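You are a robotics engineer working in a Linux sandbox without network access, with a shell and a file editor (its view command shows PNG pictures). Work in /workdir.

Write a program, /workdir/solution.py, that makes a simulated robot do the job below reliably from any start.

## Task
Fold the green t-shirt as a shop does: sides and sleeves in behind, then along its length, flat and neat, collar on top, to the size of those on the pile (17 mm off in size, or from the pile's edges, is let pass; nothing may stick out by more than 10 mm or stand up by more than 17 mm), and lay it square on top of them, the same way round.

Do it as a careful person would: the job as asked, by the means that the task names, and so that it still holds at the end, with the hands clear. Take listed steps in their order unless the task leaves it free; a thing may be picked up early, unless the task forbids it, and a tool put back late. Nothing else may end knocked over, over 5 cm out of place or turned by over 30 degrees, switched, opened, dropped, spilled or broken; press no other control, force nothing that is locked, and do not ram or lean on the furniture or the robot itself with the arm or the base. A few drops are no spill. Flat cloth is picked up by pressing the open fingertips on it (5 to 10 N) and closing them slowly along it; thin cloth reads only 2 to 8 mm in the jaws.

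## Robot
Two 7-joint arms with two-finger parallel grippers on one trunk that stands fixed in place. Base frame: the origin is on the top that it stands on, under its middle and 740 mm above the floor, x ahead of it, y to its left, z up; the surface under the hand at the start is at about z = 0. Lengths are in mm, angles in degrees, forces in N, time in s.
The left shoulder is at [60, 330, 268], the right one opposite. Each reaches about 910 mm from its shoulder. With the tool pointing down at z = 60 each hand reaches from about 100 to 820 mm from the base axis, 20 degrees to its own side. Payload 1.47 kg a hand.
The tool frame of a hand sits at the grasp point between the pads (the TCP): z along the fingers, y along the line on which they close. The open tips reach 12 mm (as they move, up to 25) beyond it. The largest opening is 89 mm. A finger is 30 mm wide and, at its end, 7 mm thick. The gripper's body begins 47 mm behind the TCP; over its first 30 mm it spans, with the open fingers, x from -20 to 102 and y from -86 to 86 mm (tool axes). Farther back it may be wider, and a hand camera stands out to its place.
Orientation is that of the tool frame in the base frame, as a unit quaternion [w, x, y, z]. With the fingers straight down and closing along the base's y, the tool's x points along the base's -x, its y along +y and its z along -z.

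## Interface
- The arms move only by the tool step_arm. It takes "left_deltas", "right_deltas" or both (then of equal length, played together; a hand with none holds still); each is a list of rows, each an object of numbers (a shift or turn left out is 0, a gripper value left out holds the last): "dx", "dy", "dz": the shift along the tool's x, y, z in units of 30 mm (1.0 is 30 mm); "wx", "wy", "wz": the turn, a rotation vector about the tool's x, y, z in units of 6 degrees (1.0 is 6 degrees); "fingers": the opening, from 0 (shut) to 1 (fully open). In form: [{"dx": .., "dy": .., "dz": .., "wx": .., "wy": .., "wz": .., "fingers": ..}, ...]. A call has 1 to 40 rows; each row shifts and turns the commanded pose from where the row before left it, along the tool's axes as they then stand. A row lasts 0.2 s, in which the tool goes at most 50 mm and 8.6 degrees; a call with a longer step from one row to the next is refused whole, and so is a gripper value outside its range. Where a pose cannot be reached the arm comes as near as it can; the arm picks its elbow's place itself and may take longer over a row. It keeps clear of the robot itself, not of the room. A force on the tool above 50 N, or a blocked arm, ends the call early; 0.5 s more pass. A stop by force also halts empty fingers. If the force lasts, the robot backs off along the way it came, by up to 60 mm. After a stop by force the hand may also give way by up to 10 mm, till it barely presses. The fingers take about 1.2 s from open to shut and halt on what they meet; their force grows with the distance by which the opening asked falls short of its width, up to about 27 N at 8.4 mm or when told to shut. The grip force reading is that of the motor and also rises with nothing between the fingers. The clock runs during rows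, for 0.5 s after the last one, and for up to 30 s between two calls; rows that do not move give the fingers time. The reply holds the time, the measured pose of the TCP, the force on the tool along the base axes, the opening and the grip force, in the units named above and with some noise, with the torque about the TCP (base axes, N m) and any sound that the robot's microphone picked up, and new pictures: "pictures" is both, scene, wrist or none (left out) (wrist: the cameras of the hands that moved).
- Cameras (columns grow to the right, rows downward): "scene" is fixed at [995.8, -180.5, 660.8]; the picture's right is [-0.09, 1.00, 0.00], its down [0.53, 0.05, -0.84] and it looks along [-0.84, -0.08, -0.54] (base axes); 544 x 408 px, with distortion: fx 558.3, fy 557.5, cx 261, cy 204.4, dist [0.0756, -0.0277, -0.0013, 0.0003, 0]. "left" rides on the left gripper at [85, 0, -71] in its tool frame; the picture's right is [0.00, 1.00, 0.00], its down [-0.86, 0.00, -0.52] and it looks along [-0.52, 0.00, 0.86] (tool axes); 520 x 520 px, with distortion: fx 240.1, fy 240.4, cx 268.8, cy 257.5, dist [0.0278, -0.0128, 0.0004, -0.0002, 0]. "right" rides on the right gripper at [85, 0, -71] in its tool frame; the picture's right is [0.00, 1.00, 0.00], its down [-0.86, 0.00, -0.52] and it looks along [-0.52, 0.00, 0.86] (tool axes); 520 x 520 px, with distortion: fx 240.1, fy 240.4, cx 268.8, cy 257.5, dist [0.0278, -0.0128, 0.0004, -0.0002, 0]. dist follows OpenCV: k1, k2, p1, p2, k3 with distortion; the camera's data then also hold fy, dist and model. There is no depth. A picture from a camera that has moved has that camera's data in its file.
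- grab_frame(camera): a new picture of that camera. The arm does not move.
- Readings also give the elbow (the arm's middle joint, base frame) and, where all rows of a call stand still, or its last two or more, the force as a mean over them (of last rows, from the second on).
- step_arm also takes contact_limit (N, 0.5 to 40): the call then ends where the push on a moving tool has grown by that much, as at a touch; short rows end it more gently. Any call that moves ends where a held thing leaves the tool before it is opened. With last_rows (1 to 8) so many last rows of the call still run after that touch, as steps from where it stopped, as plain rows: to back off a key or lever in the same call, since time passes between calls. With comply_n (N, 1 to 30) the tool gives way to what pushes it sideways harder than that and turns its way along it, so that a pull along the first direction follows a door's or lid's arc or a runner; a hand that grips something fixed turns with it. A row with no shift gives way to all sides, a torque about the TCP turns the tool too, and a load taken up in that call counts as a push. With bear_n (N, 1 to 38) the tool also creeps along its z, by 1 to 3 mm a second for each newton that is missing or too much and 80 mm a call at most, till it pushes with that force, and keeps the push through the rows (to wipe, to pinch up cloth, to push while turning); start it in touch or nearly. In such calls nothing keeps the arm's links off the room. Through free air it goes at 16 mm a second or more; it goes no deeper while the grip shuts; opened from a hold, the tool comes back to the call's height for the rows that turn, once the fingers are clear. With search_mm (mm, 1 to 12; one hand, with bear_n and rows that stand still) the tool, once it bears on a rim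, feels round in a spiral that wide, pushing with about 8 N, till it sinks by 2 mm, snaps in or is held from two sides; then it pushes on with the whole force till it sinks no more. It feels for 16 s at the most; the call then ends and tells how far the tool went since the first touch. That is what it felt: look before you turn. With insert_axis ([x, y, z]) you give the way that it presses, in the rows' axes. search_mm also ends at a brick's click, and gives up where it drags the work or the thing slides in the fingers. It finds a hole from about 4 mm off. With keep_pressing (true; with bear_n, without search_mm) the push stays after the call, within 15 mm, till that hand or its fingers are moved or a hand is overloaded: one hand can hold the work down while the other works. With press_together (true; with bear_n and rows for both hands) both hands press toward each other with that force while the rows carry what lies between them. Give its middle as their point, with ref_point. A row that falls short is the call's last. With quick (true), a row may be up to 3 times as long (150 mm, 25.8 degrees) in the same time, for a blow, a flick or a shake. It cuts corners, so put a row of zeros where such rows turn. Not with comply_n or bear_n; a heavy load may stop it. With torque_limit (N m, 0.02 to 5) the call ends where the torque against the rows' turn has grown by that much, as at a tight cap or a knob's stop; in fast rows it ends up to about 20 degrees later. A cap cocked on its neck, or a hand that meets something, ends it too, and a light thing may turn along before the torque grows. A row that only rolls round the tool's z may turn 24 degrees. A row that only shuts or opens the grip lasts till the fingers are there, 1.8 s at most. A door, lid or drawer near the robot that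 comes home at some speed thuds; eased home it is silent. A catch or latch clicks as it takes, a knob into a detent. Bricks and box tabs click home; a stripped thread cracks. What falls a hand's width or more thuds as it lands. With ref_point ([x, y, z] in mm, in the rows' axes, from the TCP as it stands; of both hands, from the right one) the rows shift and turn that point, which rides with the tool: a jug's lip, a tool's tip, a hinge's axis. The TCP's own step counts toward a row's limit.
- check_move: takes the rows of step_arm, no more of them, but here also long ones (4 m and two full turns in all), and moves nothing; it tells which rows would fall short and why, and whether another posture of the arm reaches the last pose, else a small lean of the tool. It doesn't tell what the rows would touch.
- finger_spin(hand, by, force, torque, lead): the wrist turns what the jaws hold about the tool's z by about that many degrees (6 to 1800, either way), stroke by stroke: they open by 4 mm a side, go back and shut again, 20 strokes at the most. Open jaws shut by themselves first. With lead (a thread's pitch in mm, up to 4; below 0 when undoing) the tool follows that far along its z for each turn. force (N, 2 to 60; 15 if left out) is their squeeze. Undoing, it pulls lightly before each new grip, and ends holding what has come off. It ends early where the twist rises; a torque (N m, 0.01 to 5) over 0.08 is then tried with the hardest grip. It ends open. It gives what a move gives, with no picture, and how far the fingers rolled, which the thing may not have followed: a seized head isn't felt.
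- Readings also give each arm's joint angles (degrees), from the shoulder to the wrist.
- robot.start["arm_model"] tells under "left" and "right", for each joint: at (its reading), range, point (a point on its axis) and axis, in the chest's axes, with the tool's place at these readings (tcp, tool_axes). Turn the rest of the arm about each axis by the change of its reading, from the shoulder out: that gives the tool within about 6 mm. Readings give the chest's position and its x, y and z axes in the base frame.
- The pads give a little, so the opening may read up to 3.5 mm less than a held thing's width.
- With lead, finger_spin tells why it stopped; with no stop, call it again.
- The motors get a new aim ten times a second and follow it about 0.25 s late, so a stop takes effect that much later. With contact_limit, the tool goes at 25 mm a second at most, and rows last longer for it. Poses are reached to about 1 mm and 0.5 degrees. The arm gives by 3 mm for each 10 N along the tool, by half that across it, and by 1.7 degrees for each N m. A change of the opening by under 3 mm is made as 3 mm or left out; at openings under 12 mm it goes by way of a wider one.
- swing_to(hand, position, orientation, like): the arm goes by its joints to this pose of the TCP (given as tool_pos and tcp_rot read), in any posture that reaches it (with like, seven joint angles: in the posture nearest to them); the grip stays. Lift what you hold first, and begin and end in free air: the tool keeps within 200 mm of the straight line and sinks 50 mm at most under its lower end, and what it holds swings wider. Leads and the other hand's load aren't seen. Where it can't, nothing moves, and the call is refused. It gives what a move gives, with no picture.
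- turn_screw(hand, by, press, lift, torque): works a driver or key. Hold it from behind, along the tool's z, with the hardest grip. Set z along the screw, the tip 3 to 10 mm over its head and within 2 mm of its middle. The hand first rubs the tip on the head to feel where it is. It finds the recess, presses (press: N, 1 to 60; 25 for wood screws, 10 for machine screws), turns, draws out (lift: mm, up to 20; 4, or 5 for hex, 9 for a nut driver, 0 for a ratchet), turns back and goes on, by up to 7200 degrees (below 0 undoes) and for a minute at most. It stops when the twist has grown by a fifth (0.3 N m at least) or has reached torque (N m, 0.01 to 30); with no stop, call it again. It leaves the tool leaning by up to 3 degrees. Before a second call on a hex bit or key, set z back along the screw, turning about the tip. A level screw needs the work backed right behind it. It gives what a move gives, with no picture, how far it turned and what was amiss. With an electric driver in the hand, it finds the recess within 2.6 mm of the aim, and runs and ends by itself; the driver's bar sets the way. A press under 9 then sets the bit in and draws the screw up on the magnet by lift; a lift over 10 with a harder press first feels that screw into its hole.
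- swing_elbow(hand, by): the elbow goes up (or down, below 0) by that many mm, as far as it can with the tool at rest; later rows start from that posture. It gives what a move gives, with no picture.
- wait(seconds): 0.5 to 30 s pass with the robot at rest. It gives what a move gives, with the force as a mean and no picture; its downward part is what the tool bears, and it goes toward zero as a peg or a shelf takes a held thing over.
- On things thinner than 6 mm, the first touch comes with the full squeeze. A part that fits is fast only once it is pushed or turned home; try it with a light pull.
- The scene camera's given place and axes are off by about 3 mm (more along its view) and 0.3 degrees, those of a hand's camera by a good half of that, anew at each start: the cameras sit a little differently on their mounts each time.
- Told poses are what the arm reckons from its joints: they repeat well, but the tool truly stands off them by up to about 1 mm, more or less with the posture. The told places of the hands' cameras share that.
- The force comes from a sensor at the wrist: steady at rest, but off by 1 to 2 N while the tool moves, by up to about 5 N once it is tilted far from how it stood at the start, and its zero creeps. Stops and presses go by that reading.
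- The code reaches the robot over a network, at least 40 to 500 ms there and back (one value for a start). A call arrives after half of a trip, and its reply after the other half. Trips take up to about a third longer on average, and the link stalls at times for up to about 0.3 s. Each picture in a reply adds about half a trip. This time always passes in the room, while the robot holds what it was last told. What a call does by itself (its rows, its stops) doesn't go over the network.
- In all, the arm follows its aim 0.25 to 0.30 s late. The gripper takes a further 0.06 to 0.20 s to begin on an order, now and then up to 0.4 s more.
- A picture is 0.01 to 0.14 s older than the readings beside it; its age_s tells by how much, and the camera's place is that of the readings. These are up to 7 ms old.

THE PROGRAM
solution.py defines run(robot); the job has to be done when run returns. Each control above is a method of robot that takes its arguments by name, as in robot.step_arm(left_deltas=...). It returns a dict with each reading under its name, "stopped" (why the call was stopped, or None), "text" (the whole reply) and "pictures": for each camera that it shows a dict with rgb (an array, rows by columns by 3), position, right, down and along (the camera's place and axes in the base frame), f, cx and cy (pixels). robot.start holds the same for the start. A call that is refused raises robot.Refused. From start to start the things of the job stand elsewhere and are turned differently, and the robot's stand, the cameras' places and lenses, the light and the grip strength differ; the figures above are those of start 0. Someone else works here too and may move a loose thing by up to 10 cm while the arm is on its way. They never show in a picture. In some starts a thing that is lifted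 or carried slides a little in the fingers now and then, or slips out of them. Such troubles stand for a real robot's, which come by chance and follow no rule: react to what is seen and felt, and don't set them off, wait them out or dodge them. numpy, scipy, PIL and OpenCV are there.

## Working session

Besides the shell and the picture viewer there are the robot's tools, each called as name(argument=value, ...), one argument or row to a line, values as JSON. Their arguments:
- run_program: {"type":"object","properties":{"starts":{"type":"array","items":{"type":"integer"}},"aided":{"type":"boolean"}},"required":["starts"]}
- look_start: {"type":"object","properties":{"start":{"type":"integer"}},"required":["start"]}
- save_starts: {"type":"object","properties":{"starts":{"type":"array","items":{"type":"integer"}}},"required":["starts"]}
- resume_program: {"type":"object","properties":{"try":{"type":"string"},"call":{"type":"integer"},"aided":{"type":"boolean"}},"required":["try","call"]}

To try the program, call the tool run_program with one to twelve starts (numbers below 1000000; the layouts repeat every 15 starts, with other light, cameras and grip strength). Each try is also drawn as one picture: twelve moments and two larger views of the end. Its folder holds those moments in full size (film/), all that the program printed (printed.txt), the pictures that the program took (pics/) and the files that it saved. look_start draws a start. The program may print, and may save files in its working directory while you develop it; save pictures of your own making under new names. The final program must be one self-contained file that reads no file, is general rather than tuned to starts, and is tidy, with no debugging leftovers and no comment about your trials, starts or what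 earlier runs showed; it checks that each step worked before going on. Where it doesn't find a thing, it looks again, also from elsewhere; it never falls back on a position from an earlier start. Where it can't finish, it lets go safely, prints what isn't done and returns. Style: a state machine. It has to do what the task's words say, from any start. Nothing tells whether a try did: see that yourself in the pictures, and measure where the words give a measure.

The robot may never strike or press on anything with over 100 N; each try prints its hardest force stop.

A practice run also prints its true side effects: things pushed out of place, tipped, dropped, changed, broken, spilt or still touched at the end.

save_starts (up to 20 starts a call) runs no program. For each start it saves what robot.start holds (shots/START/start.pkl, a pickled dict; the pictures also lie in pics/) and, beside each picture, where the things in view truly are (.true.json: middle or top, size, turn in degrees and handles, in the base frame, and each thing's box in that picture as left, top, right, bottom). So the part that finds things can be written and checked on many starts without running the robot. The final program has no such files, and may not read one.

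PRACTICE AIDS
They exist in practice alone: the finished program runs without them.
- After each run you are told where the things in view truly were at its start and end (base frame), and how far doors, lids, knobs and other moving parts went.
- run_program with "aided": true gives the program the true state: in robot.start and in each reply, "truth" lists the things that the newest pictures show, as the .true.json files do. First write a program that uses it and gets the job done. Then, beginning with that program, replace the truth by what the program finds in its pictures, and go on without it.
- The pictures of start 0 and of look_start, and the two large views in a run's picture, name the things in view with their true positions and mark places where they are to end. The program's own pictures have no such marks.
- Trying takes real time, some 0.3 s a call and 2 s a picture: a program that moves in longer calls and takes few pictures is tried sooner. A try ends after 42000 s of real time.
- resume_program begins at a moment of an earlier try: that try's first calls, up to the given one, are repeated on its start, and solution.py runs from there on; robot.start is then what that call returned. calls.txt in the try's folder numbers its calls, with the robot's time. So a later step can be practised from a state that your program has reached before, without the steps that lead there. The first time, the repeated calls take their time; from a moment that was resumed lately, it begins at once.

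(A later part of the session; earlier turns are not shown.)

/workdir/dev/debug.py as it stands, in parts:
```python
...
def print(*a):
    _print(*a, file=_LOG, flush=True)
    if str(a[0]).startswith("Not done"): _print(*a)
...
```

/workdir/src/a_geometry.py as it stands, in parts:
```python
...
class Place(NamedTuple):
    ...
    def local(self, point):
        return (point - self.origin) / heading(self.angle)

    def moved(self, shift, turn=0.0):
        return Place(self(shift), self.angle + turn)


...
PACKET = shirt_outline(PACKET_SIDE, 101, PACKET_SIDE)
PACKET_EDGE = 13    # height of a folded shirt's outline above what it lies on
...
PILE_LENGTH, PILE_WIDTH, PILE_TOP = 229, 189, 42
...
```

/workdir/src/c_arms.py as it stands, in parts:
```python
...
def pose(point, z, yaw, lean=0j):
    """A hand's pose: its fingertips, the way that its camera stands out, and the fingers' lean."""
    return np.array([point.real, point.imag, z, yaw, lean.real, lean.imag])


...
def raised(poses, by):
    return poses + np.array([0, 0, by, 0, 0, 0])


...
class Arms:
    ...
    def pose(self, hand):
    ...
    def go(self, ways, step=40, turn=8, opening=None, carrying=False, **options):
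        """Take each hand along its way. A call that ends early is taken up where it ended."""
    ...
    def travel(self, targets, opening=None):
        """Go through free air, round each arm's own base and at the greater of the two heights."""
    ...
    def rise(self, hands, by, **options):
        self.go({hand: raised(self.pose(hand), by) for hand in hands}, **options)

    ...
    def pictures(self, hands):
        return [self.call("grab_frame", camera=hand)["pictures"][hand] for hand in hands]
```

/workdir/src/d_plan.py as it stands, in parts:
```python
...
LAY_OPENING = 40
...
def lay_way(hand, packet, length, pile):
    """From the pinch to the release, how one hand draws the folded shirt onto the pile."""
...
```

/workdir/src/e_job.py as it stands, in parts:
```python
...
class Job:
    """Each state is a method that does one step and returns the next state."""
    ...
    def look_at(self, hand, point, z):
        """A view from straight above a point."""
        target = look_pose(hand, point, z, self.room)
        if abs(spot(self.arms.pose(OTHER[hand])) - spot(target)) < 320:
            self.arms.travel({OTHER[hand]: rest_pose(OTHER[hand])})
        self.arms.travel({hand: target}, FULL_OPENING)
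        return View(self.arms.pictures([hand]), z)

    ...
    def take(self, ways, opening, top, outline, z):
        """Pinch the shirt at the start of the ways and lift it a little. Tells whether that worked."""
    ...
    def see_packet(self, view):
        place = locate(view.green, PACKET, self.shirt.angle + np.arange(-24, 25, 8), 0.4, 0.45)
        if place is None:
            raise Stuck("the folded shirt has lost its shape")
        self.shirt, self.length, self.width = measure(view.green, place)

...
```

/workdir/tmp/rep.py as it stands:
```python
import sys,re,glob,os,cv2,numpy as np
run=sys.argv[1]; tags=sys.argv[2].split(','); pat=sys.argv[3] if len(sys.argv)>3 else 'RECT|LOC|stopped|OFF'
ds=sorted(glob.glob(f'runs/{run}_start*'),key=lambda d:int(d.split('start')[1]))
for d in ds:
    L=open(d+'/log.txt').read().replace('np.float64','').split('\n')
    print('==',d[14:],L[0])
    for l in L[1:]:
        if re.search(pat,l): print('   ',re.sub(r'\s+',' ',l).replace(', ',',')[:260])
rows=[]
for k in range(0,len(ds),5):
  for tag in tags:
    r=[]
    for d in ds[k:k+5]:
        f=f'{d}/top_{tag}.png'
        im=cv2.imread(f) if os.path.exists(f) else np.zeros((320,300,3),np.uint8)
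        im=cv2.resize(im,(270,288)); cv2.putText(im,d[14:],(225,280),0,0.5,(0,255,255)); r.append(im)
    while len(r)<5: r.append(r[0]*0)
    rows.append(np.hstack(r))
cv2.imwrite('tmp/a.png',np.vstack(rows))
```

run_program(
  starts=[0,2,3,4,5,6,8,9,10,12,13,14],
  aided=true,
)

```text
start 0: the program ran to its end; ended at 219 s after 145 calls; force stops 0; side effects: none; picture: runs/026_start0/film.png
truly, at the start (base frame, mm): green t-shirt middle [301.0, -170.0, 2.0], its own corners (two of the hem, then the upper outer ends) [[220.0, 103.0, 2.0], [16.0, -160.0, 2.0], [238.0, -440.0, 3.0], [546.0, -40.0, 3.0]], the middle of its top edge [462.0, -294.0, 2.0], 100% lying open; folded blue t-shirt middle [634.0, -519.0, 31.0], turned 125.0 degrees; folded yellow t-shirt middle [618.0, -515.0, 10.0], turned 123.0 degrees
truly, at the end (base frame, mm): green t-shirt middle [426.0, -672.0, 15.0], its own corners (two of the hem, then the upper outer ends) [[489.0, -695.0, 1.0], [431.0, -665.0, 2.0], [423.0, -748.0, 13.0], [334.0, -685.0, 1.0]], the middle of its top edge [324.0, -733.0, 2.0], 27% lying open; folded blue t-shirt middle [634.0, -519.0, 31.0], turned 125.0 degrees; folded yellow t-shirt middle [618.0, -515.0, 10.0], turned 123.0 degrees
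Not done: stopped at 'stage': it has been tried too often

start 2: the program ran to its end; ended at 182 s after 93 calls; force stops 0; side effects: none; picture: runs/026_start2/film.png
truly, at the start (base frame, mm): green t-shirt middle [276.0, 42.0, 2.0], its own corners (two of the hem, then the upper outer ends) [[36.0, -112.0, 2.0], [346.0, -235.0, 2.0], [553.0, 55.0, 3.0], [84.0, 241.0, 3.0]], the middle of its top edge [351.0, 230.0, 2.0], 100% lying open; folded blue t-shirt middle [177.0, 552.0, 31.0], turned -61.0 degrees; folded yellow t-shirt middle [189.0, 547.0, 10.0], turned -63.0 degrees
truly, at the end (base frame, mm): green t-shirt middle [170.0, 542.0, 54.0], its own corners (two of the hem, then the upper outer ends) [[248.0, 623.0, 44.0], [262.0, 570.0, 52.0], [176.0, 607.0, 55.0], [222.0, 498.0, 60.0]], the middle of its top edge [270.0, 595.0, 44.0], 27% lying open

start 3: the program ran to its end; ended at 182 s after 93 calls; force stops 0; side effects: none; picture: runs/026_start3/film.png
truly, at the start (base frame, mm): green t-shirt middle [285.0, -150.0, 2.0], its own corners (two of the hem, then the upper outer ends) [[227.0, 130.0, 2.0], [2.0, -115.0, 2.0], [198.0, -413.0, 3.0], [540.0, -42.0, 3.0]], the middle of its top edge [434.0, -287.0, 2.0], 100% lying open; folded blue t-shirt middle [612.0, -398.0, 31.0], turned 129.0 degrees; folded yellow t-shirt middle [595.0, -395.0, 10.0], turned 126.0 degrees
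truly, at the end (base frame, mm): green t-shirt middle [606.0, -390.0, 54.0], its own corners (two of the hem, then the upper outer ends) [[563.0, -508.0, 43.0], [545.0, -435.0, 50.0], [609.0, -456.0, 59.0], [516.0, -407.0, 54.0]], the middle of its top edge [507.0, -433.0, 45.0], 26% lying open; folded blue t-shirt middle [612.0, -398.0, 31.0], turned 129.0 degrees

start 4: the program ran to its end; ended at 152 s after 93 calls; force stops 0; side effects: none; picture: runs/026_start4/film.png
truly, at the start (base frame, mm): green t-shirt middle [271.0, -152.0, 2.0], its own corners (two of the hem, then the upper outer ends) [[193.0, 122.0, 2.0], [-14.0, -138.0, 2.0], [203.0, -421.0, 3.0], [517.0, -26.0, 3.0]], the middle of its top edge [429.0, -279.0, 2.0], 100% lying open; folded blue t-shirt middle [689.0, -433.0, 31.0], turned 150.0 degrees
truly, at the end (base frame, mm): green t-shirt middle [681.0, -427.0, 53.0], its own corners (two of the hem, then the upper outer ends) [[688.0, -552.0, 43.0], [643.0, -502.0, 50.0], [706.0, -492.0, 55.0], [609.0, -497.0, 53.0]], the middle of its top edge [596.0, -501.0, 54.0], 28% lying open; folded blue t-shirt middle [689.0, -433.0, 31.0], turned 150.0 degrees

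start 5: the program ran to its end; ended at 165 s after 95 calls; force stops 0; side effects: none; picture: runs/026_start5/film.png
truly, at the start (base frame, mm): green t-shirt middle [308.0, 81.0, 2.0], its own corners (two of the hem, then the upper outer ends) [[149.0, -155.0, 2.0], [481.0, -145.0, 2.0], [556.0, 204.0, 3.0], [52.0, 188.0, 3.0]], the middle of its top edge [301.0, 284.0, 2.0], 100% lying open; folded blue t-shirt middle [194.0, 510.0, 31.0], turned -87.0 degrees; folded yellow t-shirt middle [207.0, 505.0, 10.0], turned -89.0 degrees
truly, at the end (base frame, mm): green t-shirt middle [194.0, 502.0, 54.0], its own corners (two of the hem, then the upper outer ends) [[284.0, 546.0, 52.0], [287.0, 507.0, 54.0], [238.0, 557.0, 53.0], [228.0, 443.0, 55.0]], the middle of its top edge [309.0, 496.0, 40.0], 27% lying open; folded blue t-shirt middle [194.0, 510.0, 31.0], turned -87.0 degrees; folded yellow t-shirt middle [207.0, 505.0, 10.0], turned -89.0 degrees
Not done: stopped at 'lay': a hand can't get to where it is needed

start 6: the program ran to its end; ended at 153 s after 93 calls; force stops 0; side effects: none; picture: runs/026_start6/film.png
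truly, at the start (base frame, mm): green t-shirt middle [265.0, 71.0, 2.0], its own corners (two of the hem, then the upper outer ends) [[100.0, -162.0, 2.0], [433.0, -159.0, 2.0], [516.0, 187.0, 3.0], [12.0, 184.0, 3.0]], the middle of its top edge [264.0, 274.0, 2.0], 100% lying open; folded blue t-shirt middle [235.0, 562.0, 31.0], turned -108.0 degrees; folded yellow t-shirt middle [241.0, 553.0, 10.0], turned -110.0 degrees
truly, at the end (base frame, mm): green t-shirt middle [229.0, 558.0, 54.0], its own corners (two of the hem, then the upper outer ends) [[332.0, 570.0, 56.0], [317.0, 532.0, 53.0], [293.0, 598.0, 52.0], [246.0, 485.0, 58.0]], the middle of its top edge [335.0, 517.0, 43.0], 27% lying open; folded blue t-shirt middle [235.0, 563.0, 31.0], turned -108.0 degrees; folded yellow t-shirt middle [241.0, 553.0, 10.0], turned -110.0 degrees

start 8: the program ran to its end; ended at 173 s after 97 calls; force stops 0; side effects: none; picture: runs/026_start8/film.png
truly, at the start (base frame, mm): green t-shirt middle [315.0, -214.0, 2.0], its own corners (two of the hem, then the upper outer ends) [[152.0, -449.0, 2.0], [485.0, -444.0, 3.0], [565.0, -96.0, 2.0], [61.0, -104.0, 3.0]], the middle of its top edge [312.0, -12.0, 2.0], 100% lying open; folded blue t-shirt middle [220.0, 115.0, 32.0], turned -119.0 degrees; folded yellow t-shirt middle [223.0, 108.0, 11.0], turned -122.0 degrees
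truly, at the end (base frame, mm): green t-shirt middle [222.0, 125.0, 57.0], its own corners (two of the hem, then the upper outer ends) [[314.0, 118.0, 50.0], [305.0, 37.0, 51.0], [311.0, 126.0, 52.0], [234.0, 54.0, 73.0]], the middle of its top edge [316.0, 80.0, 49.0], 26% lying open; folded blue t-shirt middle [220.0, 115.0, 31.0], turned -119.0 degrees; folded yellow t-shirt middle [223.0, 108.0, 10.0], turned -122.0 degrees

start 9: the program ran to its end; ended at 171 s after 93 calls; force stops 0; side effects: none; picture: runs/026_start9/film.png
truly, at the start (base frame, mm): green t-shirt middle [297.0, 95.0, 2.0], its own corners (two of the hem, then the upper outer ends) [[194.0, -171.0, 2.0], [516.0, -87.0, 2.0], [511.0, 270.0, 3.0], [25.0, 139.0, 1.0]], the middle of its top edge [245.0, 291.0, 2.0], 100% lying open; folded blue t-shirt middle [215.0, 567.0, 31.0], turned -99.0 degrees; folded yellow t-shirt middle [223.0, 552.0, 10.0], turned -102.0 degrees
truly, at the end (base frame, mm): green t-shirt middle [204.0, 567.0, 54.0], its own corners (two of the hem, then the upper outer ends) [[300.0, 595.0, 51.0], [295.0, 558.0, 53.0], [257.0, 621.0, 54.0], [228.0, 499.0, 55.0]], the middle of its top edge [319.0, 554.0, 43.0], 27% lying open; folded blue t-shirt middle [215.0, 567.0, 31.0], turned -99.0 degrees

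start 10: the program ran to its end; ended at 156 s after 93 calls; force stops 0; side effects: none; picture: runs/026_start10/film.png
truly, at the start (base frame, mm): green t-shirt middle [315.0, 102.0, 2.0], its own corners (two of the hem, then the upper outer ends) [[159.0, -137.0, 2.0], [492.0, -121.0, 2.0], [561.0, 228.0, 3.0], [57.0, 205.0, 3.0]], the middle of its top edge [305.0, 305.0, 2.0], 100% lying open; folded blue t-shirt middle [241.0, 507.0, 31.0], turned -66.0 degrees; folded yellow t-shirt middle [254.0, 503.0, 10.0], turned -69.0 degrees
truly, at the end (base frame, mm): green t-shirt middle [235.0, 498.0, 53.0], its own corners (two of the hem, then the upper outer ends) [[309.0, 569.0, 52.0], [321.0, 543.0, 52.0], [255.0, 571.0, 51.0], [288.0, 449.0, 55.0]], the middle of its top edge [340.0, 538.0, 46.0], 27% lying open; folded blue t-shirt middle [241.0, 507.0, 31.0], turned -66.0 degrees; folded yellow t-shirt middle [254.0, 503.0, 10.0], turned -69.0 degrees

start 12: the program ran to its end; ended at 175 s after 93 calls; force stops 0; side effects: none; picture: runs/026_start12/film.png
truly, at the start (base frame, mm): green t-shirt middle [282.0, -143.0, 2.0], its own corners (two of the hem, then the upper outer ends) [[223.0, 136.0, 2.0], [-1.0, -110.0, 2.0], [197.0, -406.0, 3.0], [536.0, -33.0, 3.0]], the middle of its top edge [432.0, -279.0, 2.0], 100% lying open; folded blue t-shirt middle [579.0, -417.0, 31.0], turned 122.0 degrees; folded yellow t-shirt middle [565.0, -414.0, 10.0], turned 119.0 degrees
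truly, at the end (base frame, mm): green t-shirt middle [590.0, -412.0, 54.0], its own corners (two of the hem, then the upper outer ends) [[526.0, -489.0, 52.0], [513.0, -462.0, 59.0], [598.0, -488.0, 55.0], [528.0, -378.0, 51.0]], the middle of its top edge [492.0, -468.0, 50.0], 26% lying open; folded blue t-shirt middle [579.0, -417.0, 31.0], turned 122.0 degrees; folded yellow t-shirt middle [565.0, -414.0, 10.0], turned 119.0 degrees

start 13: the program ran to its end; ended at 182 s after 113 calls; force stops 0; side effects: none; picture: runs/026_start13/film.png
truly, at the start (base frame, mm): green t-shirt middle [233.0, 21.0, 2.0], its own corners (two of the hem, then the upper outer ends) [[34.0, -184.0, 2.0], [364.0, -232.0, 2.0], [499.0, 98.0, 3.0], [0.0, 171.0, 3.0]], the middle of its top edge [263.0, 222.0, 2.0], 100% lying open; folded blue t-shirt middle [246.0, 481.0, 31.0], turned -92.0 degrees; folded yellow t-shirt middle [256.0, 470.0, 10.0], turned -95.0 degrees
truly, at the end (base frame, mm): green t-shirt middle [251.0, 484.0, 55.0], its own corners (two of the hem, then the upper outer ends) [[332.0, 523.0, 48.0], [363.0, 443.0, 45.0], [368.0, 503.0, 43.0], [283.0, 421.0, 62.0]], the middle of its top edge [347.0, 476.0, 54.0], 26% lying open; folded blue t-shirt middle [246.0, 481.0, 31.0], turned -92.0 degrees; folded yellow t-shirt middle [256.0, 470.0, 10.0], turned -95.0 degrees

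start 14: the program ran to its end; ended at 167 s after 93 calls; force stops 0; side effects: none; picture: runs/026_start14/film.png
truly, at the start (base frame, mm): green t-shirt middle [310.0, 92.0, 2.0], its own corners (two of the hem, then the upper outer ends) [[195.0, -169.0, 2.0], [520.0, -100.0, 2.0], [533.0, 256.0, 3.0], [39.0, 152.0, 3.0]], the middle of its top edge [268.0, 290.0, 2.0], 100% lying open; folded blue t-shirt middle [116.0, 560.0, 31.0], turned -100.0 degrees; folded yellow t-shirt middle [124.0, 546.0, 10.0], turned -103.0 degrees
truly, at the end (base frame, mm): green t-shirt middle [106.0, 562.0, 55.0], its own corners (two of the hem, then the upper outer ends) [[206.0, 576.0, 55.0], [196.0, 554.0, 56.0], [162.0, 613.0, 54.0], [120.0, 489.0, 58.0]], the middle of its top edge [213.0, 533.0, 45.0], 26% lying open; folded yellow t-shirt middle [124.0, 546.0, 10.0], turned -103.0 degrees
```

```bash
cd /workdir; python3 tmp/rep.py 026 folded,laid 'PACK|STOP|SHORT|MOVED|EMPTY|Not|CRASH|WALL' | cut -c1-170
```

```text
== 0 {}
     WALL halve (122,[-4,-21,53])
     PACK folded 229x206 [141,164,203,184,191] own (-45,56)(-13,-9)(32,57)(67,-48) neck (101,-13) top 47
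     PACK staged 235x200 [143,162,194,179,190] off (4,5)@-0.5 own (-50,51)(-21,-7)(34,56)(70,-48) neck (106,-14) top 41
     WALL stage (39,[22,-33,17])
     MOVED 0.52/0.14 29
     PACK staged 235x200 [144,161,193,179,190] off (4,5)@-0.3 own (-50,51)(-20,-7)(35,55)(70,-48) neck (106,-15) top 41
     MOVED 0.53/0.12 28
     PACK staged 234x200 [143,161,192,179,189] off (3,5)@-0.4 own (-50,51)(-20,-7)(35,55)(70,-48) neck (106,-15) top 41
     MOVED 0.52/0.16 28
     PACK staged 234x200 [143,160,193,179,189] off (3,5)@-0.3 own (-49,51)(-20,-7)(35,56)(70,-48) neck (106,-15) top 41
     MOVED 0.53/0.14 28
     PACK staged 235x200 [144,162,194,179,190] off (3,5)@-0.3 own (-50,51)(-21,-7)(35,56)(70,-48) neck (106,-15) top 41
     MOVED 0.53/0.12 28
     PACK staged 235x200 [144,162,193,179,189] off (4,5)@-0.2 own (-50,51)(-21,-7)(34,56)(70,-48) neck (106,-15) top 41
     MOVED 0.53/0.15 28
     PACK staged 235x200 [144,162,194,179,189] off (4,5)@-0.3 own (-50,51)(-21,-7)(34,56)(70,-48) neck (106,-15) top 41
     MOVED 0.53/0.12 28
     PACK staged 234x200 [143,161,193,179,190] off (3,5)@-0.4 own (-50,51)(-20,-7)(35,55)(70,-48) neck (106,-15) top 41
     MOVED 0.53/0.15 28
    Not done: stopped at 'stage': it has been tried too often
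== 2 {}
     PACK folded 224x183 [169,170,173,174,166] own (-34,4)(-0,-32)(18,60)(15,-62) neck (102,-1) top 46
     PACK staged 230x184 [170,173,176,170,165] off (2,3)@0.6 own (-36,4)(-2,-29)(19,57)(15,-60) neck (104,-2) top 40
     PACK laid 230x186 [165,169,177,184,184] off (-1,-4)@-2.2 own (97,27)(83,-26)(27,49)(12,-68) neck (102,-8) top 36 blue (0,1)@-1
== 3 {}
     WALL inspect (110,[-4,-22,16])
     PACK folded 224x187 [135,156,178,177,184] own (-42,47)(-8,-6)(30,61)(68,-44) neck (103,-14) top 48
     PACK staged 227x183 [136,156,171,174,181] off (-1,5)@1.9 own (-46,44)(-7,-3)(28,57)(70,-43) neck (108,-13) top 43
     WALL stage (82,[24,-23,19])
     PACK laid 222x205 [133,157,170,193,189] off (5,-2)@-6.1 own (111,54)(78,-14)(43,43)(83,-54) neck (106,-40) top 36 blue (3,1)@-1
== 4 {}
     WALL inspect (124,[-17,-26,28])
     PACK folded 226x207 [140,163,196,181,193] own (-41,55)(-12,-4)(34,56)(78,-35) neck (104,-24) top 49
     PACK staged 232x204 [143,162,191,182,196] off (3,-1)@-0.3 own (-47,53)(-14,2)(35,59)(81,-33) neck (107,-25) top 40
     WALL stage (71,[16,-28,26])
     PACK laid 225x215 [144,158,181,212,194] off (5,2)@-6.1 own (106,59)(85,-5)(45,45)(97,-37) neck (107,-47) top 36 blue (2,1)@-0
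== 5 {}
     PACK folded 230x195 [167,168,192,173,170] own (-9,37)(-21,0)(31,51)(16,-64) neck (103,-9) top 40
     PACK staged 242x198 [171,168,194,170,169] off (0,1)@1.1 own (-7,38)(-23,4)(37,52)(18,-62) neck (110,-8) top 36
     SHORT step_arm left hand out of reach,approached as far as the arm can: row 1 (row 1: joint 1,2 at its end (1 is at the shoulder); short by 7.0 mm and 1.0 degrees) [
     SHORT step_arm left hand out of reach,approached as far as the arm can: row 1 (row 1: joint 1,2 at its end (1 is at the shoulder); short by 6.0 mm and 0.0 degrees) [
     SHORT step_arm left hand out of reach,approached as far as the arm can: row 1 (row 1: joint 1,2 at its end (1 is at the shoulder); short by 6.0 mm and 0.0 degrees) [
     SHORT step_arm left hand out of reach,approached as far as the arm can: row 1 (row 1: joint 1,2 at its end (1 is at the shoulder); short by 5.0 mm and 1.0 degrees) [
    Not done: stopped at 'lay': a hand can't get to where it is needed
== 6 {}
     PACK folded 228x191 [165,167,186,168,167] own (1,26)(-4,8)(30,58)(18,-77) neck (102,-10) top 45
     PACK staged 237x191 [167,174,186,168,164] off (-4,-1)@3.5 own (3,31)(-5,15)(35,62)(17,-71) neck (107,-8) top 39
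     PACK laid 230x194 [167,174,180,189,193] off (6,-2)@-1.4 own (92,38)(88,-3)(46,53)(34,-69) neck (110,-12) top 37 blue (1,3)@-1
== 8 {}
     PACK folded 226x200 [101,167,180,176,181] own (-12,32)(-40,-11)(67,48)(40,-65) neck (106,1) top 47
     PACK staged 234x204 [123,165,182,179,184] off (-1,-0)@3.7 own (-14,37)(-45,-6)(69,49)(36,-64) neck (107,3) top 41
     PACK laid 233x200 [131,163,167,187,194] off (1,-1)@7.2 own (81,47)(112,-28)(75,53)(41,-47) neck (101,15) top 40 blue (-0,-0)@-1
== 9 {}
     PACK folded 227x192 [171,167,185,168,166] own (-18,32)(-23,1)(25,53)(17,-73) neck (102,-9) top 44
     PACK staged 236x194 [171,168,185,165,164] off (-3,2)@2.2 own (-17,32)(-25,3)(33,53)(17,-71) neck (109,-12) top 39
     PACK laid 229x195 [168,172,176,185,170] off (2,3)@3.1 own (83,41)(83,4)(36,61)(25,-64) neck (107,3) top 35 blue (3,1)@-1
== 10 {}
     PACK folded 229x190 [165,169,179,176,167] own (14,29)(10,14)(37,55)(20,-72) neck (102,-9) top 40
     PACK staged 234x189 [167,169,177,175,167] off (1,-4)@1.1 own (17,34)(12,19)(39,61)(20,-67) neck (107,-4) top 40
     PACK laid 232x193 [162,168,178,187,189] off (-1,-3)@-1.9 own (88,29)(88,0)(40,54)(18,-71) neck (103,-12) top 38 blue (-0,1)@-1
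== 12 {}
     WALL inspect (114,[-8,-23,20])
     PACK folded 228x189 [173,173,182,178,165] own (12,30)(7,7)(28,65)(21,-73) neck (104,-13) top 39
     PACK staged 230x185 [171,173,178,172,164] off (-1,5)@1.1 own (14,28)(9,8)(31,63)(23,-69) neck (109,-13) top 37
     WALL stage (86,[21,-23,23])
     PACK laid 224x184 [168,168,176,178,181] off (-2,2)@3.0 own (90,31)(86,1)(29,69)(28,-61) neck (107,-5) top 29 blue (7,-1)@-1
== 13 {}
     PACK folded 225x213 [113,148,178,197,177] own (15,40)(-29,-11)(87,36)(30,-69) neck (98,-13) top 50
     PACK staged 232x212 [113,143,173,185,177] off (4,4)@-0.7 own (12,41)(-35,1)(91,40)(31,-61) neck (103,-5) top 47
     MOVED 0.37/0.22 4
     PACK staged 233x213 [112,146,173,183,179] off (4,4)@-0.8 own (11,42)(-35,2)(91,41)(31,-61) neck (102,-5) top 47
     MOVED 0.39/0.22 3
     PACK staged 233x212 [112,146,173,182,179] off (5,5)@-0.8 own (11,42)(-35,2)(90,41)(31,-60) neck (102,-4) top 47
     PACK laid 228x224 [119,155,183,211,200] off (11,-9)@11.2 own (86,46)(119,-33)(123,27)(40,-58) neck (102,-1) top 38 blue (1,1)@-0
== 14 {}
     PACK folded 227x188 [167,171,183,170,164] own (-9,14)(-9,9)(28,62)(18,-71) neck (103,-9) top 44
     PACK staged 237x185 [167,170,175,167,164] off (0,-1)@2.0 own (-11,16)(-8,13)(30,64)(15,-66) neck (104,-8) top 38
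     PACK laid 225x185 [162,169,175,179,182] off (-0,-3)@-1.2 own (87,30)(81,6)(38,59)(16,-70) neck (101,-11) top 31 blue (1,-1)@-1
```

View /workdir/tmp/a.png

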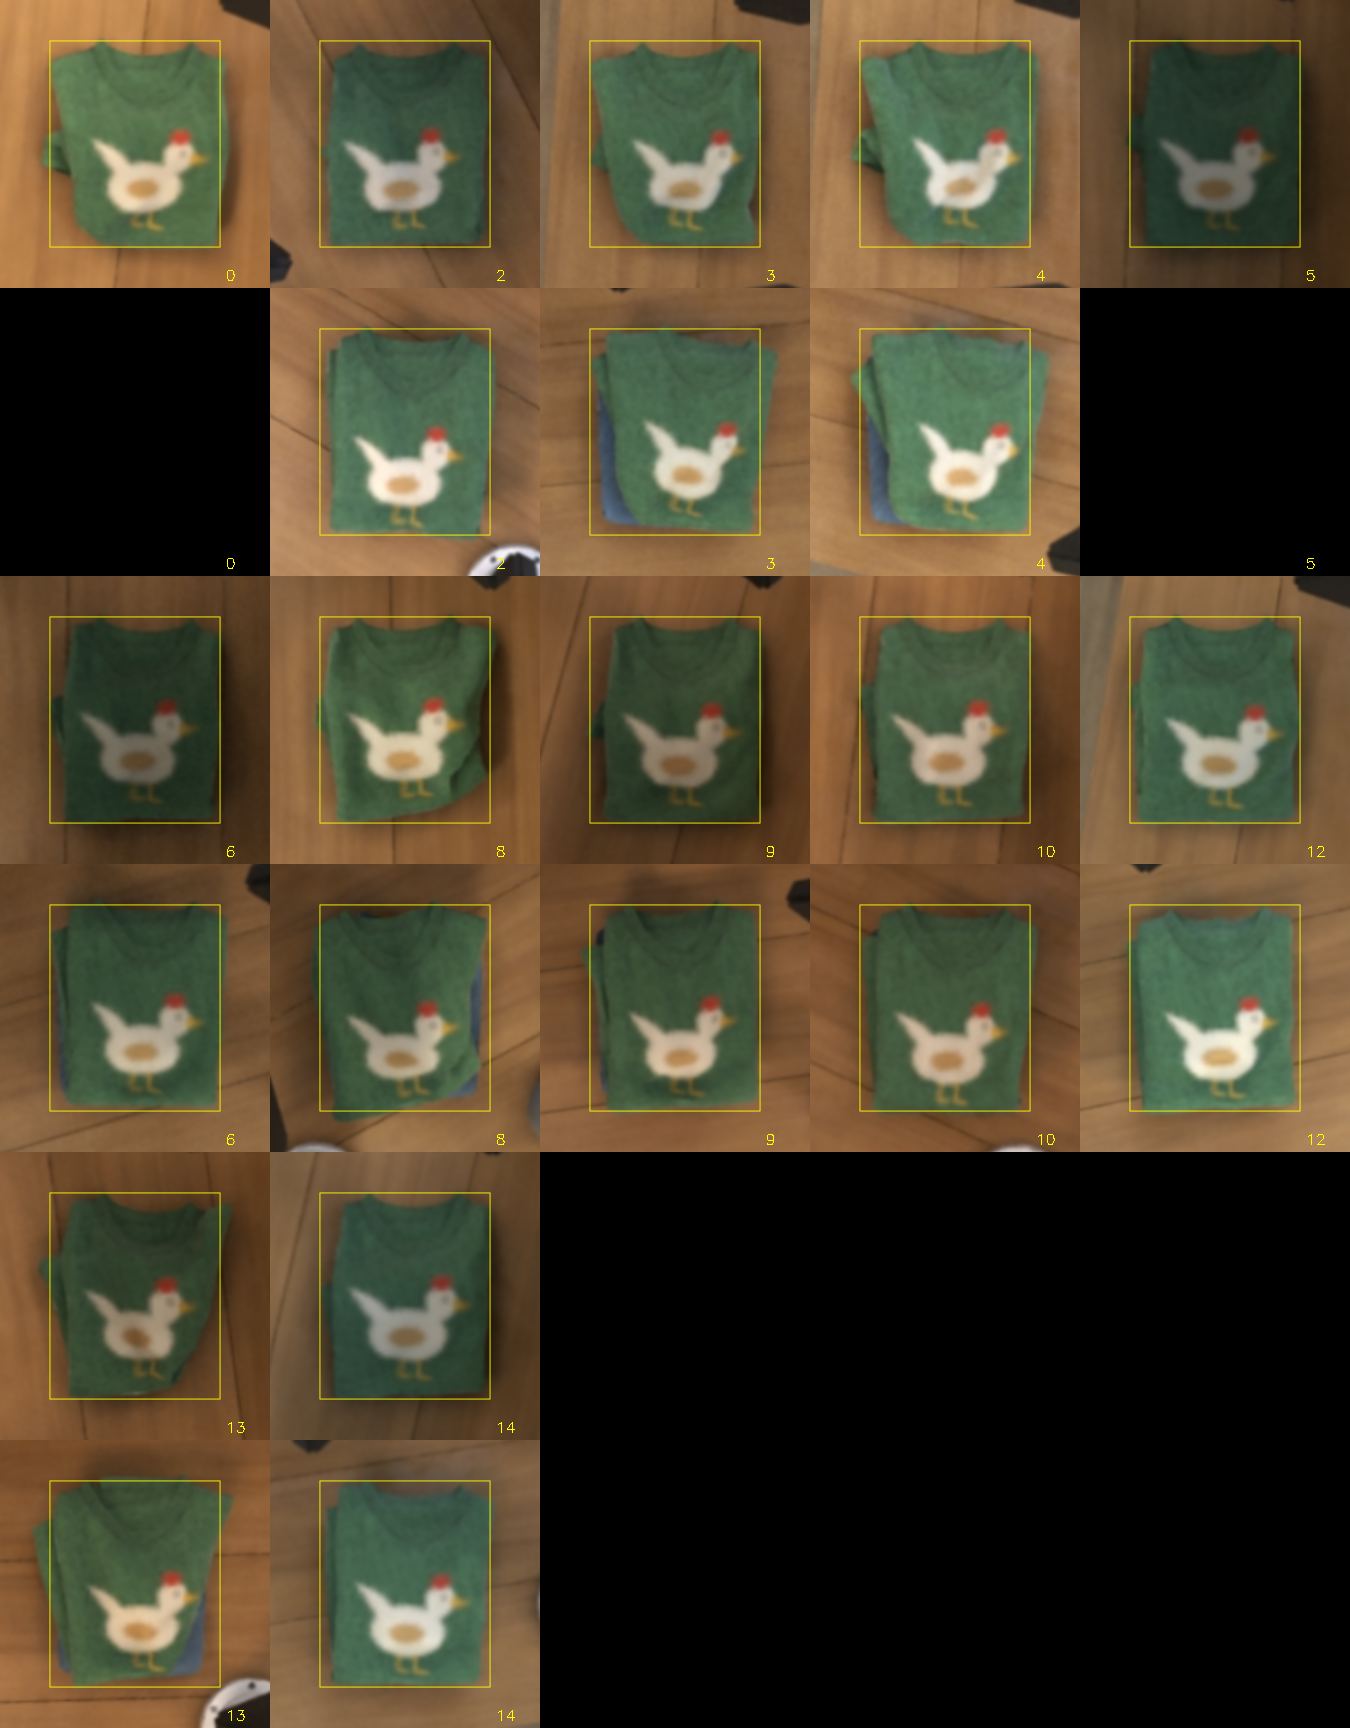

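```bash
cd /workdir; for s in 2 6 9 10 12 14; do echo == $s; grep " TR" runs/026_start$s/log.txt | sed 's/  TR //; s/hand //' | cut -c1-150; done; grep SHORT runs/026_start5/log.txt | head -1 | cut -c150-420; grep TR runs/026_start5/log.txt | cut -c1-60
```

```text
== 2
1 (183,2,38) lean (-0,-0)  neck (364,5,2) own (225,8,2) (261,-26,1) (280,61,16) (276,-57,23)
2 (206,2,160) lean (-0,-0)  neck (294,-5,2) own (180,4,1) (220,-32,2) (219,52,44) (234,-65,65)
3 (116,2,160) lean (0,0)  neck (209,-10,2) own (160,14,2) (181,-30,6) (148,52,48) (142,-66,64)
4 (28,-1,160) lean (0,0)  neck (146,-8,7) own (144,28,13) (133,-27,20) (96,51,64) (85,-68,77)
5 (-67,0,76) lean (-5,-5)  neck (119,-10,44) own (114,26,45) (98,-27,52) (44,49,55) (28,-69,60)
6 (-87,-0,57) lean (-7,-9)  neck (102,-8,44) own (96,27,45) (82,-26,52) (25,49,55) (12,-68,60)
== 6
1 (175,-8,37) lean (0,-0)  neck (361,-2,2) own (257,31,1) (250,14,1) (286,64,14) (276,-72,20)
2 (196,-5,159) lean (0,-0)  neck (297,-17,2) own (198,23,2) (192,5,1) (228,49,24) (228,-73,42)
3 (110,-2,160) lean (-0,0)  neck (214,-12,2) own (159,28,1) (153,3,2) (153,53,31) (153,-69,45)
4 (25,-0,160) lean (0,0)  neck (152,-16,2) own (138,33,16) (137,-7,16) (114,52,52) (103,-71,65)
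5 (-71,-0,76) lean (-0,-0)  neck (123,-13,38) own (108,36,55) (105,-4,53) (63,52,53) (49,-70,59)
6 (-90,-0,56) lean (0,0)  neck (110,-12,44) own (92,38,56) (88,-2,53) (46,53,52) (33,-69,60)
== 9
1 (176,-3,37) lean (-0,-0)  neck (363,-0,2) own (237,35,1) (231,5,1) (284,60,10) (277,-65,17)
2 (197,0,160) lean (-0,-0)  neck (297,1,2) own (190,35,2) (189,7,2) (223,61,33) (222,-63,45)
3 (112,-1,160) lean (-0,0)  neck (219,1,2) own (172,38,2) (160,6,3) (150,61,37) (143,-61,45)
4 (25,0,160) lean (0,0)  neck (152,1,3) own (135,37,23) (134,-0,24) (105,59,58) (91,-63,63)
5 (-70,0,76) lean (-0,0)  neck (121,0,34) own (98,39,50) (97,2,53) (53,60,54) (40,-64,54)
6 (-90,-0,56) lean (0,0)  neck (107,3,43) own (83,41,51) (83,4,53) (35,60,54) (25,-63,56)
== 10
1 (180,-7,37) lean (-0,-0)  neck (362,-8,2) own (275,29,1) (271,14,2) (296,55,18) (279,-72,19)
2 (202,-6,160) lean (-0,0)  neck (296,-23,2) own (210,25,1) (204,8,2) (233,47,28) (225,-77,54)
3 (115,-3,160) lean (0,0)  neck (211,-14,2) own (179,27,4) (171,1,4) (141,52,28) (145,-73,53)
4 (25,0,159) lean (-0,-0)  neck (144,-15,5) own (135,28,13) (136,-1,17) (109,53,54) (88,-70,67)
5 (-68,-0,76) lean (-7,-3)  neck (120,-13,44) own (104,29,52) (104,-1,53) (57,54,52) (35,-71,55)
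6 (-89,0,56) lean (-13,-7)  neck (104,-13,47) own (88,29,52) (88,0,52) (39,54,51) (18,-71,55)
== 12
1 (183,2,38) lean (-0,-0)  neck (359,-3,2) own (268,37,1) (263,14,1) (281,72,24) (279,-62,16)
2 (202,4,160) lean (-0,0)  neck (295,-9,2) own (206,35,2) (198,12,1) (234,69,48) (213,-59,42)
3 (114,2,159) lean (0,0)  neck (216,-3,2) own (186,35,4) (169,7,2) (148,68,47) (145,-59,44)
4 (29,1,160) lean (0,-0)  neck (150,-8,9) own (140,31,19) (145,-1,27) (101,68,67) (96,-61,62)
5 (-67,-0,77) lean (-0,-0)  neck (120,-5,43) own (104,30,53) (102,1,58) (44,68,55) (45,-61,51)
6 (-87,0,56) lean (0,-0)  neck (107,-5,55) own (90,30,53) (85,1,61) (28,69,56) (28,-61,51)
== 14
1 (179,-6,38) lean (-0,-0)  neck (359,-9,2) own (249,15,1) (251,10,1) (286,63,12) (275,-69,15)
2 (200,-3,161) lean (-0,0)  neck (292,-20,2) own (195,8,2) (198,1,2) (224,54,31) (224,-74,56)
3 (111,-3,159) lean (0,-0)  neck (209,-25,2) own (177,15,6) (171,0,6) (157,53,40) (135,-76,56)
4 (24,0,160) lean (-0,0)  neck (141,-17,6) own (140,23,21) (135,2,25) (107,56,56) (86,-73,72)
5 (-70,-1,76) lean (0,-0)  neck (118,-14,42) own (104,29,54) (96,5,56) (56,58,54) (34,-71,57)
6 (-90,1,56) lean (-0,0)  neck (100,-11,45) own (86,30,56) (80,6,57) (37,59,54) (15,-69,59)
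m and 1.0 degrees) [[114, 505, 71, 94, -3, -9], [351, -435, 299, -20, 0, 0]] [[-176, 118, 110, 164, -68, 127, 87], [-6, -34, -10, 131, -6, 82, 6]]
  TR 1 hand (176,-1,40) lean (-0,-0)  neck (368,-4,2) own (2
  TR 2 hand (197,-1,160) lean (-0,-0)  neck (297,-25,2) own 
  TR 3 hand (109,-0,159) lean (0,-0)  neck (216,-18,2) own (
  TR 4 hand (22,0,160) lean (-0,0)  neck (150,-19,3) own (13
  TR 5 hand (-73,-0,76) lean (-4,-9)  neck (118,-23,37) own 
```

```bash
cd /workdir; ls runs/026_start9/pics | grep png | tail -9 | tr '\n' ' '; python3 - <<'E'
import cv2,glob,numpy as np
rows=[]
for s,last in ((9,1),(14,1),(5,0)):
    f=sorted(glob.glob(f'runs/026_start{s}/pics/*left.png')); f=f[-7:-3] if last else f[-5:-1]
    rows.append(np.hstack([cv2.resize(np.clip(cv2.imread(x)[:440,40:480]*(1.9 if s==5 else 1.4),0,255).astype(np.uint8),(400,400)) for x in f]))
cv2.imwrite('tmp/a.png',np.vstack(rows))
E
```

```text
088_left.png 093_left.png 099_left.png 101_left.png 103_left.png 106_left.png 108_left.png 110_left.png 116_left.png 
```

View /workdir/tmp/a.png

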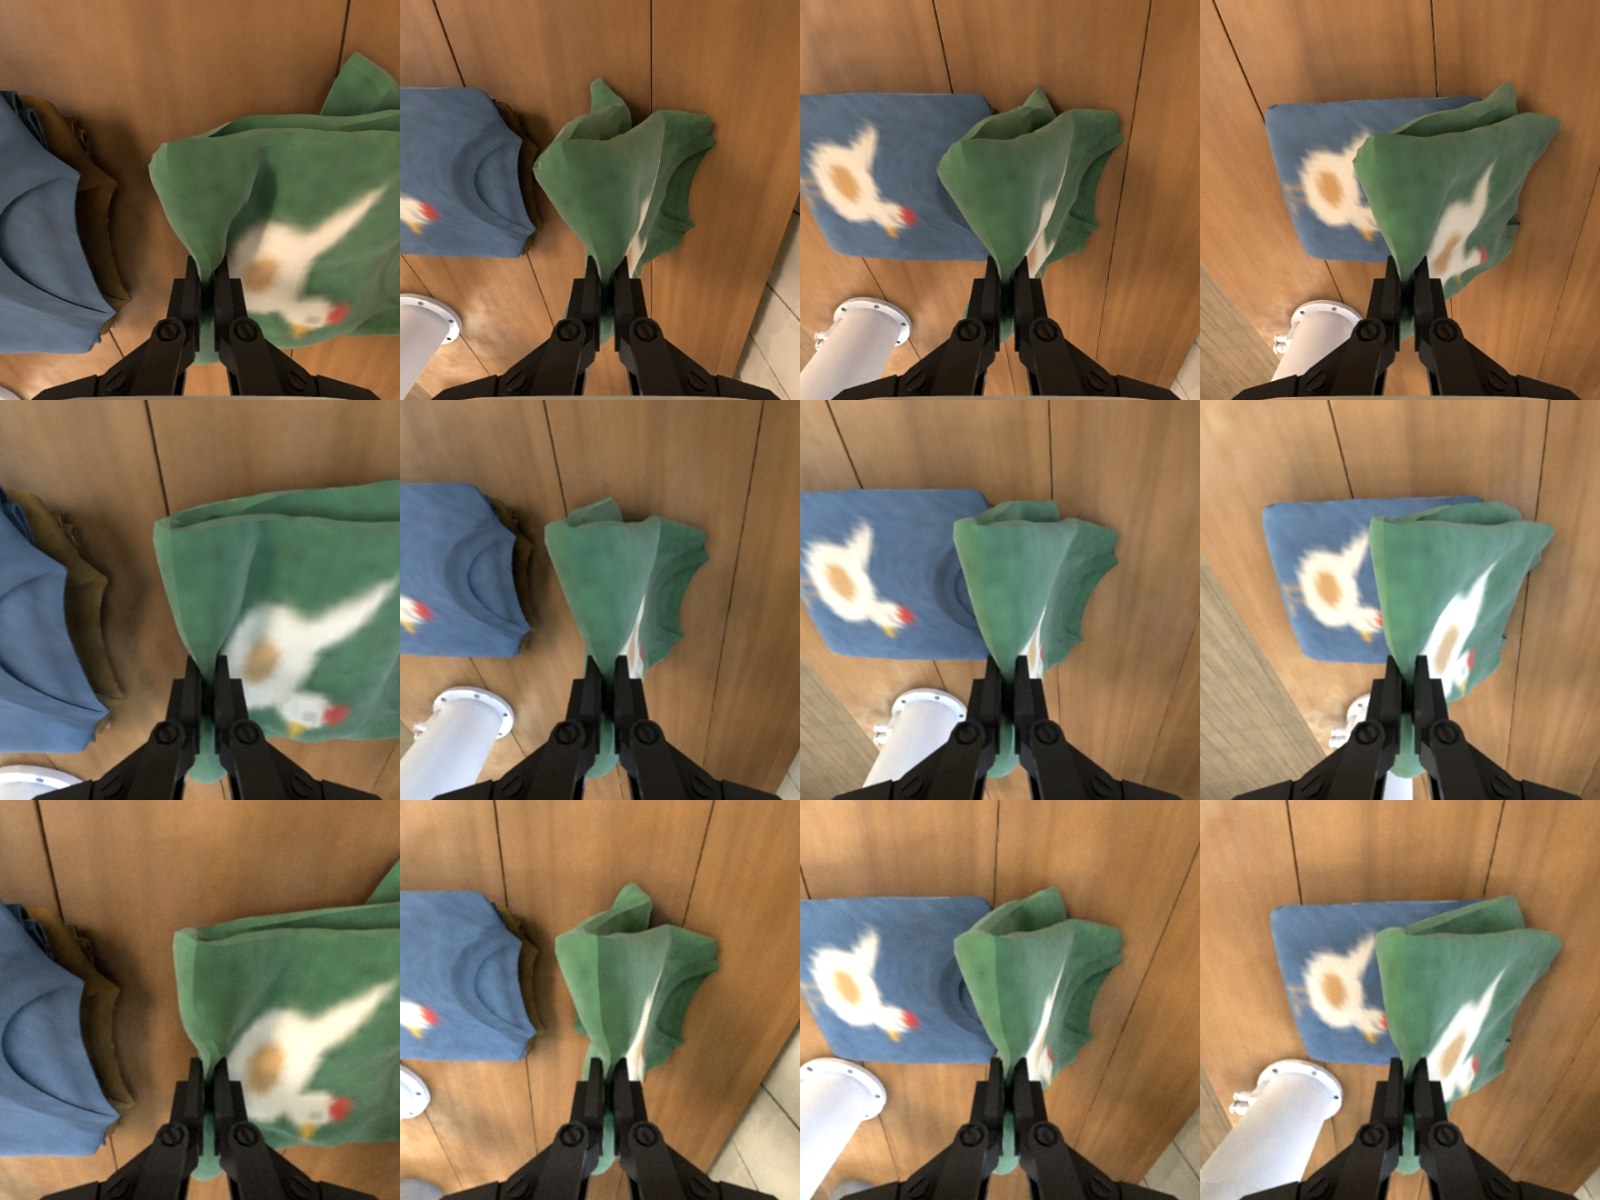

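```bash
cd /workdir; cat > dev/v3.py <<'E'

DS, INS, UPTO, LEAN = 0, 0, 9, 0
def _peek(self, tag):
    self.arms.pictures([self.hand]); p = self.arms.pose(self.hand)
    T = [t for t in self.arms.readings.get("truth", []) if "green" in t["name"]]
    f = lambda q: "(%.0f,%.0f,%.0f)" % (self.pile.local(complex(*q[:2])).real, self.pile.local(complex(*q[:2])).imag, q[2])
    print("  TR", tag, f(p), *([" neck", f(T[0]["neck"]), "own", *map(f, T[0]["own_corners"])] if T else []), np.round(self.arms.readings[self.hand + "_joint angles"][:4]).astype(int))
def lay(self):
    _D["job"], _D["state"] = self, "lay"
    arms, hand = self.arms, self.hand
    way = lay_way(hand, self.shirt.moved(1j * DS + INS), self.length, self.pile.moved(1j * DS + INS))
    arms.travel({hand: raised(way[0], 130)}, LAY_OPENING)
    self.still_there = lambda *a: True
    if not self.take({hand: way}, LAY_OPENING, 22, PACKET, PACKET_EDGE):
        return self.stage
    for k, p in enumerate([way[2], (way[2] + way[3]) / 2, way[3], way[4], way[5]]):
        arms.go({hand: p}, step=15, turn=5, carrying=True); _peek(self, k + 2)
        if k + 2 >= UPTO:
            self.withdraw = lambda: None; return
    arms.go({hand: way[-1]}, step=5, opening=LAY_OPENING)
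    arms.rise([hand], 60)
    self.shirt = self.pile
    _D["state"] = "square"
    self.see_packet(self.look_at(self.hand, self.pile.origin, PILE_TOP + PACKET_EDGE))
Job.lay = lay
E
cat > tmp/last.sh <<'E'
d=$(ls -d /workdir/runs/* | tail -1); echo $d $(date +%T); grep -E "${1:-^\{|TR|pinch|PACK|STOP|SHORT|CRASH|Error|Not}" $d/log.txt | cut -c1-190
E
python3 dev/res.py 024_start13 lay dev/v3.py 'dict(DS=0)'
```

```text
call 72
```

resume_program(
  try="024_start13",
  call=72,
  aided=true,
)

```text
start 13: the program ran to its end; ended at 169 s after 30 calls; force stops 0; side effects: none; picture: runs/027_start13/film.png
truly, at the start (base frame, mm): green t-shirt middle [233.0, 21.0, 2.0], its own corners (two of the hem, then the upper outer ends) [[34.0, -184.0, 2.0], [364.0, -232.0, 2.0], [499.0, 98.0, 3.0], [0.0, 171.0, 3.0]], the middle of its top edge [263.0, 222.0, 2.0], 100% lying open; folded blue t-shirt middle [246.0, 481.0, 31.0], turned -92.0 degrees; folded yellow t-shirt middle [256.0, 470.0, 10.0], turned -95.0 degrees
truly, at the end (base frame, mm): green t-shirt middle [247.0, 467.0, 54.0], its own corners (two of the hem, then the upper outer ends) [[354.0, 490.0, 45.0], [338.0, 442.0, 50.0], [305.0, 506.0, 51.0], [293.0, 409.0, 55.0]], the middle of its top edge [357.0, 447.0, 43.0], 27% lying open; folded blue t-shirt middle [246.0, 481.0, 31.0], turned -92.0 degrees; folded yellow t-shirt middle [256.0, 470.0, 10.0], turned -95.0 degrees
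```

```bash
cd /workdir; sh tmp/last.sh; python3 dev/res.py 024_start13 lay dev/v3.py 'dict(DS=8,UPTO=3)'
```

```text
/workdir/runs/027_start13 10:42:37
{'DS': 0}
  PACK staged 230x185 [172, 178, 181, 184, 181] off (5,-9)@1.3  own (18,30)(20,5)(36,53)(31,-57) neck (105,3) top 37
  pinch [(5.2, 4.3, 75, 69)]
  TR 2 (208,-10,161)  neck (303,-40,2) own (219,-2,2) (222,-21,2) (244,23,18) (236,-75,28) [-45  -8  25 132]
  TR 3 (118,-5,159)  neck (225,-34,2) own (160,-2,2) (167,-24,2) (172,26,23) (164,-70,30) [-46 -25  20 147]
  TR 4 (28,-0,160)  neck (152,-29,2) own (143,17,3) (138,-36,13) (120,29,48) (114,-69,54) [-47 -43  11 159]
  TR 5 (-67,0,76)  neck (127,-29,39) own (123,15,44) (109,-35,50) (75,28,51) (65,-69,56) [-54 -42   2 173]
  TR 6 (-87,0,56)  neck (112,-30,43) own (109,13,45) (94,-35,51) (60,28,51) (49,-69,55) [-57 -34  -1 172]
  PACK laid 225x192 [166, 175, 182, 186, 190] off (10,-14)@-8.4  own (109,13)(94,-35)(60,28)(50,-69) neck (113,-30) top 42 blue (1,1)@-0
call 72
```

resume_program(
  try="024_start13",
  call=72,
  aided=true,
)

```text
start 13: the program ran to its end; ended at 156 s after 19 calls; force stops 0; side effects: wt tee is still touched; picture: runs/028_start13/film.png
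truly, at the start (base frame, mm): green t-shirt middle [233.0, 21.0, 2.0], its own corners (two of the hem, then the upper outer ends) [[34.0, -184.0, 2.0], [364.0, -232.0, 2.0], [499.0, 98.0, 3.0], [0.0, 171.0, 3.0]], the middle of its top edge [263.0, 222.0, 2.0], 100% lying open; folded blue t-shirt middle [246.0, 481.0, 31.0], turned -92.0 degrees; folded yellow t-shirt middle [256.0, 470.0, 10.0], turned -95.0 degrees
truly, at the end (base frame, mm): green t-shirt middle [382.0, 470.0, 83.0], its own corners (two of the hem, then the upper outer ends) [[424.0, 500.0, 2.0], [421.0, 461.0, 6.0], [404.0, 514.0, 36.0], [385.0, 412.0, 42.0]], the middle of its top edge [453.0, 445.0, 2.0], 16% lying open; folded blue t-shirt middle [246.0, 481.0, 31.0], turned -92.0 degrees; folded yellow t-shirt middle [256.0, 470.0, 10.0], turned -95.0 degrees
```

```bash
cd /workdir; sh tmp/last.sh; python3 dev/res.py 024_start13 lay dev/v3.py 'dict(DS=-8,UPTO=3)'
```

```text
/workdir/runs/028_start13 10:45:25
{'DS': 8, 'UPTO': 3}
  PACK staged 232x185 [172, 178, 181, 184, 181] off (5,-9)@1.5  own (19,30)(20,5)(37,53)(31,-57) neck (105,3) top 37
  pinch [(4.4, 4.8, 74, 69)]
  TR 2 (206,-3,161)  neck (297,-32,2) own (221,13,2) (218,-7,2) (239,35,34) (225,-70,42) [-42  -8  21 132]
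  TR 3 (117,3,159)  neck (209,-29,2) own (179,25,2) (177,-14,6) (159,39,36) (141,-64,42) [-44 -24  16 147]
call 72
```

resume_program(
  try="024_start13",
  call=72,
  aided=true,
)

```text
start 13: the program ran to its end; ended at 160 s after 19 calls; force stops 0; side effects: wt tee is still touched; picture: runs/029_start13/film.png
truly, at the start (base frame, mm): green t-shirt middle [233.0, 21.0, 2.0], its own corners (two of the hem, then the upper outer ends) [[34.0, -184.0, 2.0], [364.0, -232.0, 2.0], [499.0, 98.0, 3.0], [0.0, 171.0, 3.0]], the middle of its top edge [263.0, 222.0, 2.0], 100% lying open; folded blue t-shirt middle [246.0, 481.0, 31.0], turned -92.0 degrees; folded yellow t-shirt middle [256.0, 470.0, 10.0], turned -95.0 degrees
truly, at the end (base frame, mm): green t-shirt middle [388.0, 459.0, 73.0], its own corners (two of the hem, then the upper outer ends) [[404.0, 471.0, 2.0], [408.0, 450.0, 2.0], [417.0, 499.0, 22.0], [406.0, 402.0, 30.0]], the middle of its top edge [468.0, 438.0, 2.0], 17% lying open; folded blue t-shirt middle [246.0, 481.0, 31.0], turned -92.0 degrees; folded yellow t-shirt middle [256.0, 470.0, 10.0], turned -95.0 degrees
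```

```bash
cd /workdir; sh tmp/last.sh
```

```text
/workdir/runs/029_start13 10:49:12
{'DS': -8, 'UPTO': 3}
  PACK staged 231x185 [172, 177, 181, 184, 182] off (5,-9)@1.6  own (19,31)(20,6)(37,54)(31,-56) neck (105,3) top 37
  pinch [(7.4, 6.5, 78, 71)]
  TR 2 (208,-19,159)  neck (307,-34,2) own (220,-2,2) (220,-21,2) (243,23,16) (242,-77,28) [-52 -10  33 133]
  TR 3 (118,-14,160)  neck (225,-35,2) own (160,-4,2) (164,-25,2) (172,24,22) (164,-73,30) [-51 -28  26 148]
```

```bash
cd /workdir; python3 - <<'E'
import cv2,glob,numpy as np
rows=[]
for d,sl in (('027',slice(-7,-4)),('028',slice(-3,None))):
    f=sorted(glob.glob(f'runs/{d}_start13/pics/*left.png'))[sl]
    rows.append(np.hstack([cv2.resize(np.clip(cv2.imread(x)[:440,40:480]*1.4,0,255).astype(np.uint8),(440,440)) for x in f]))
cv2.imwrite('tmp/a.png',np.vstack(rows))
E
```

```text
(no output)
```

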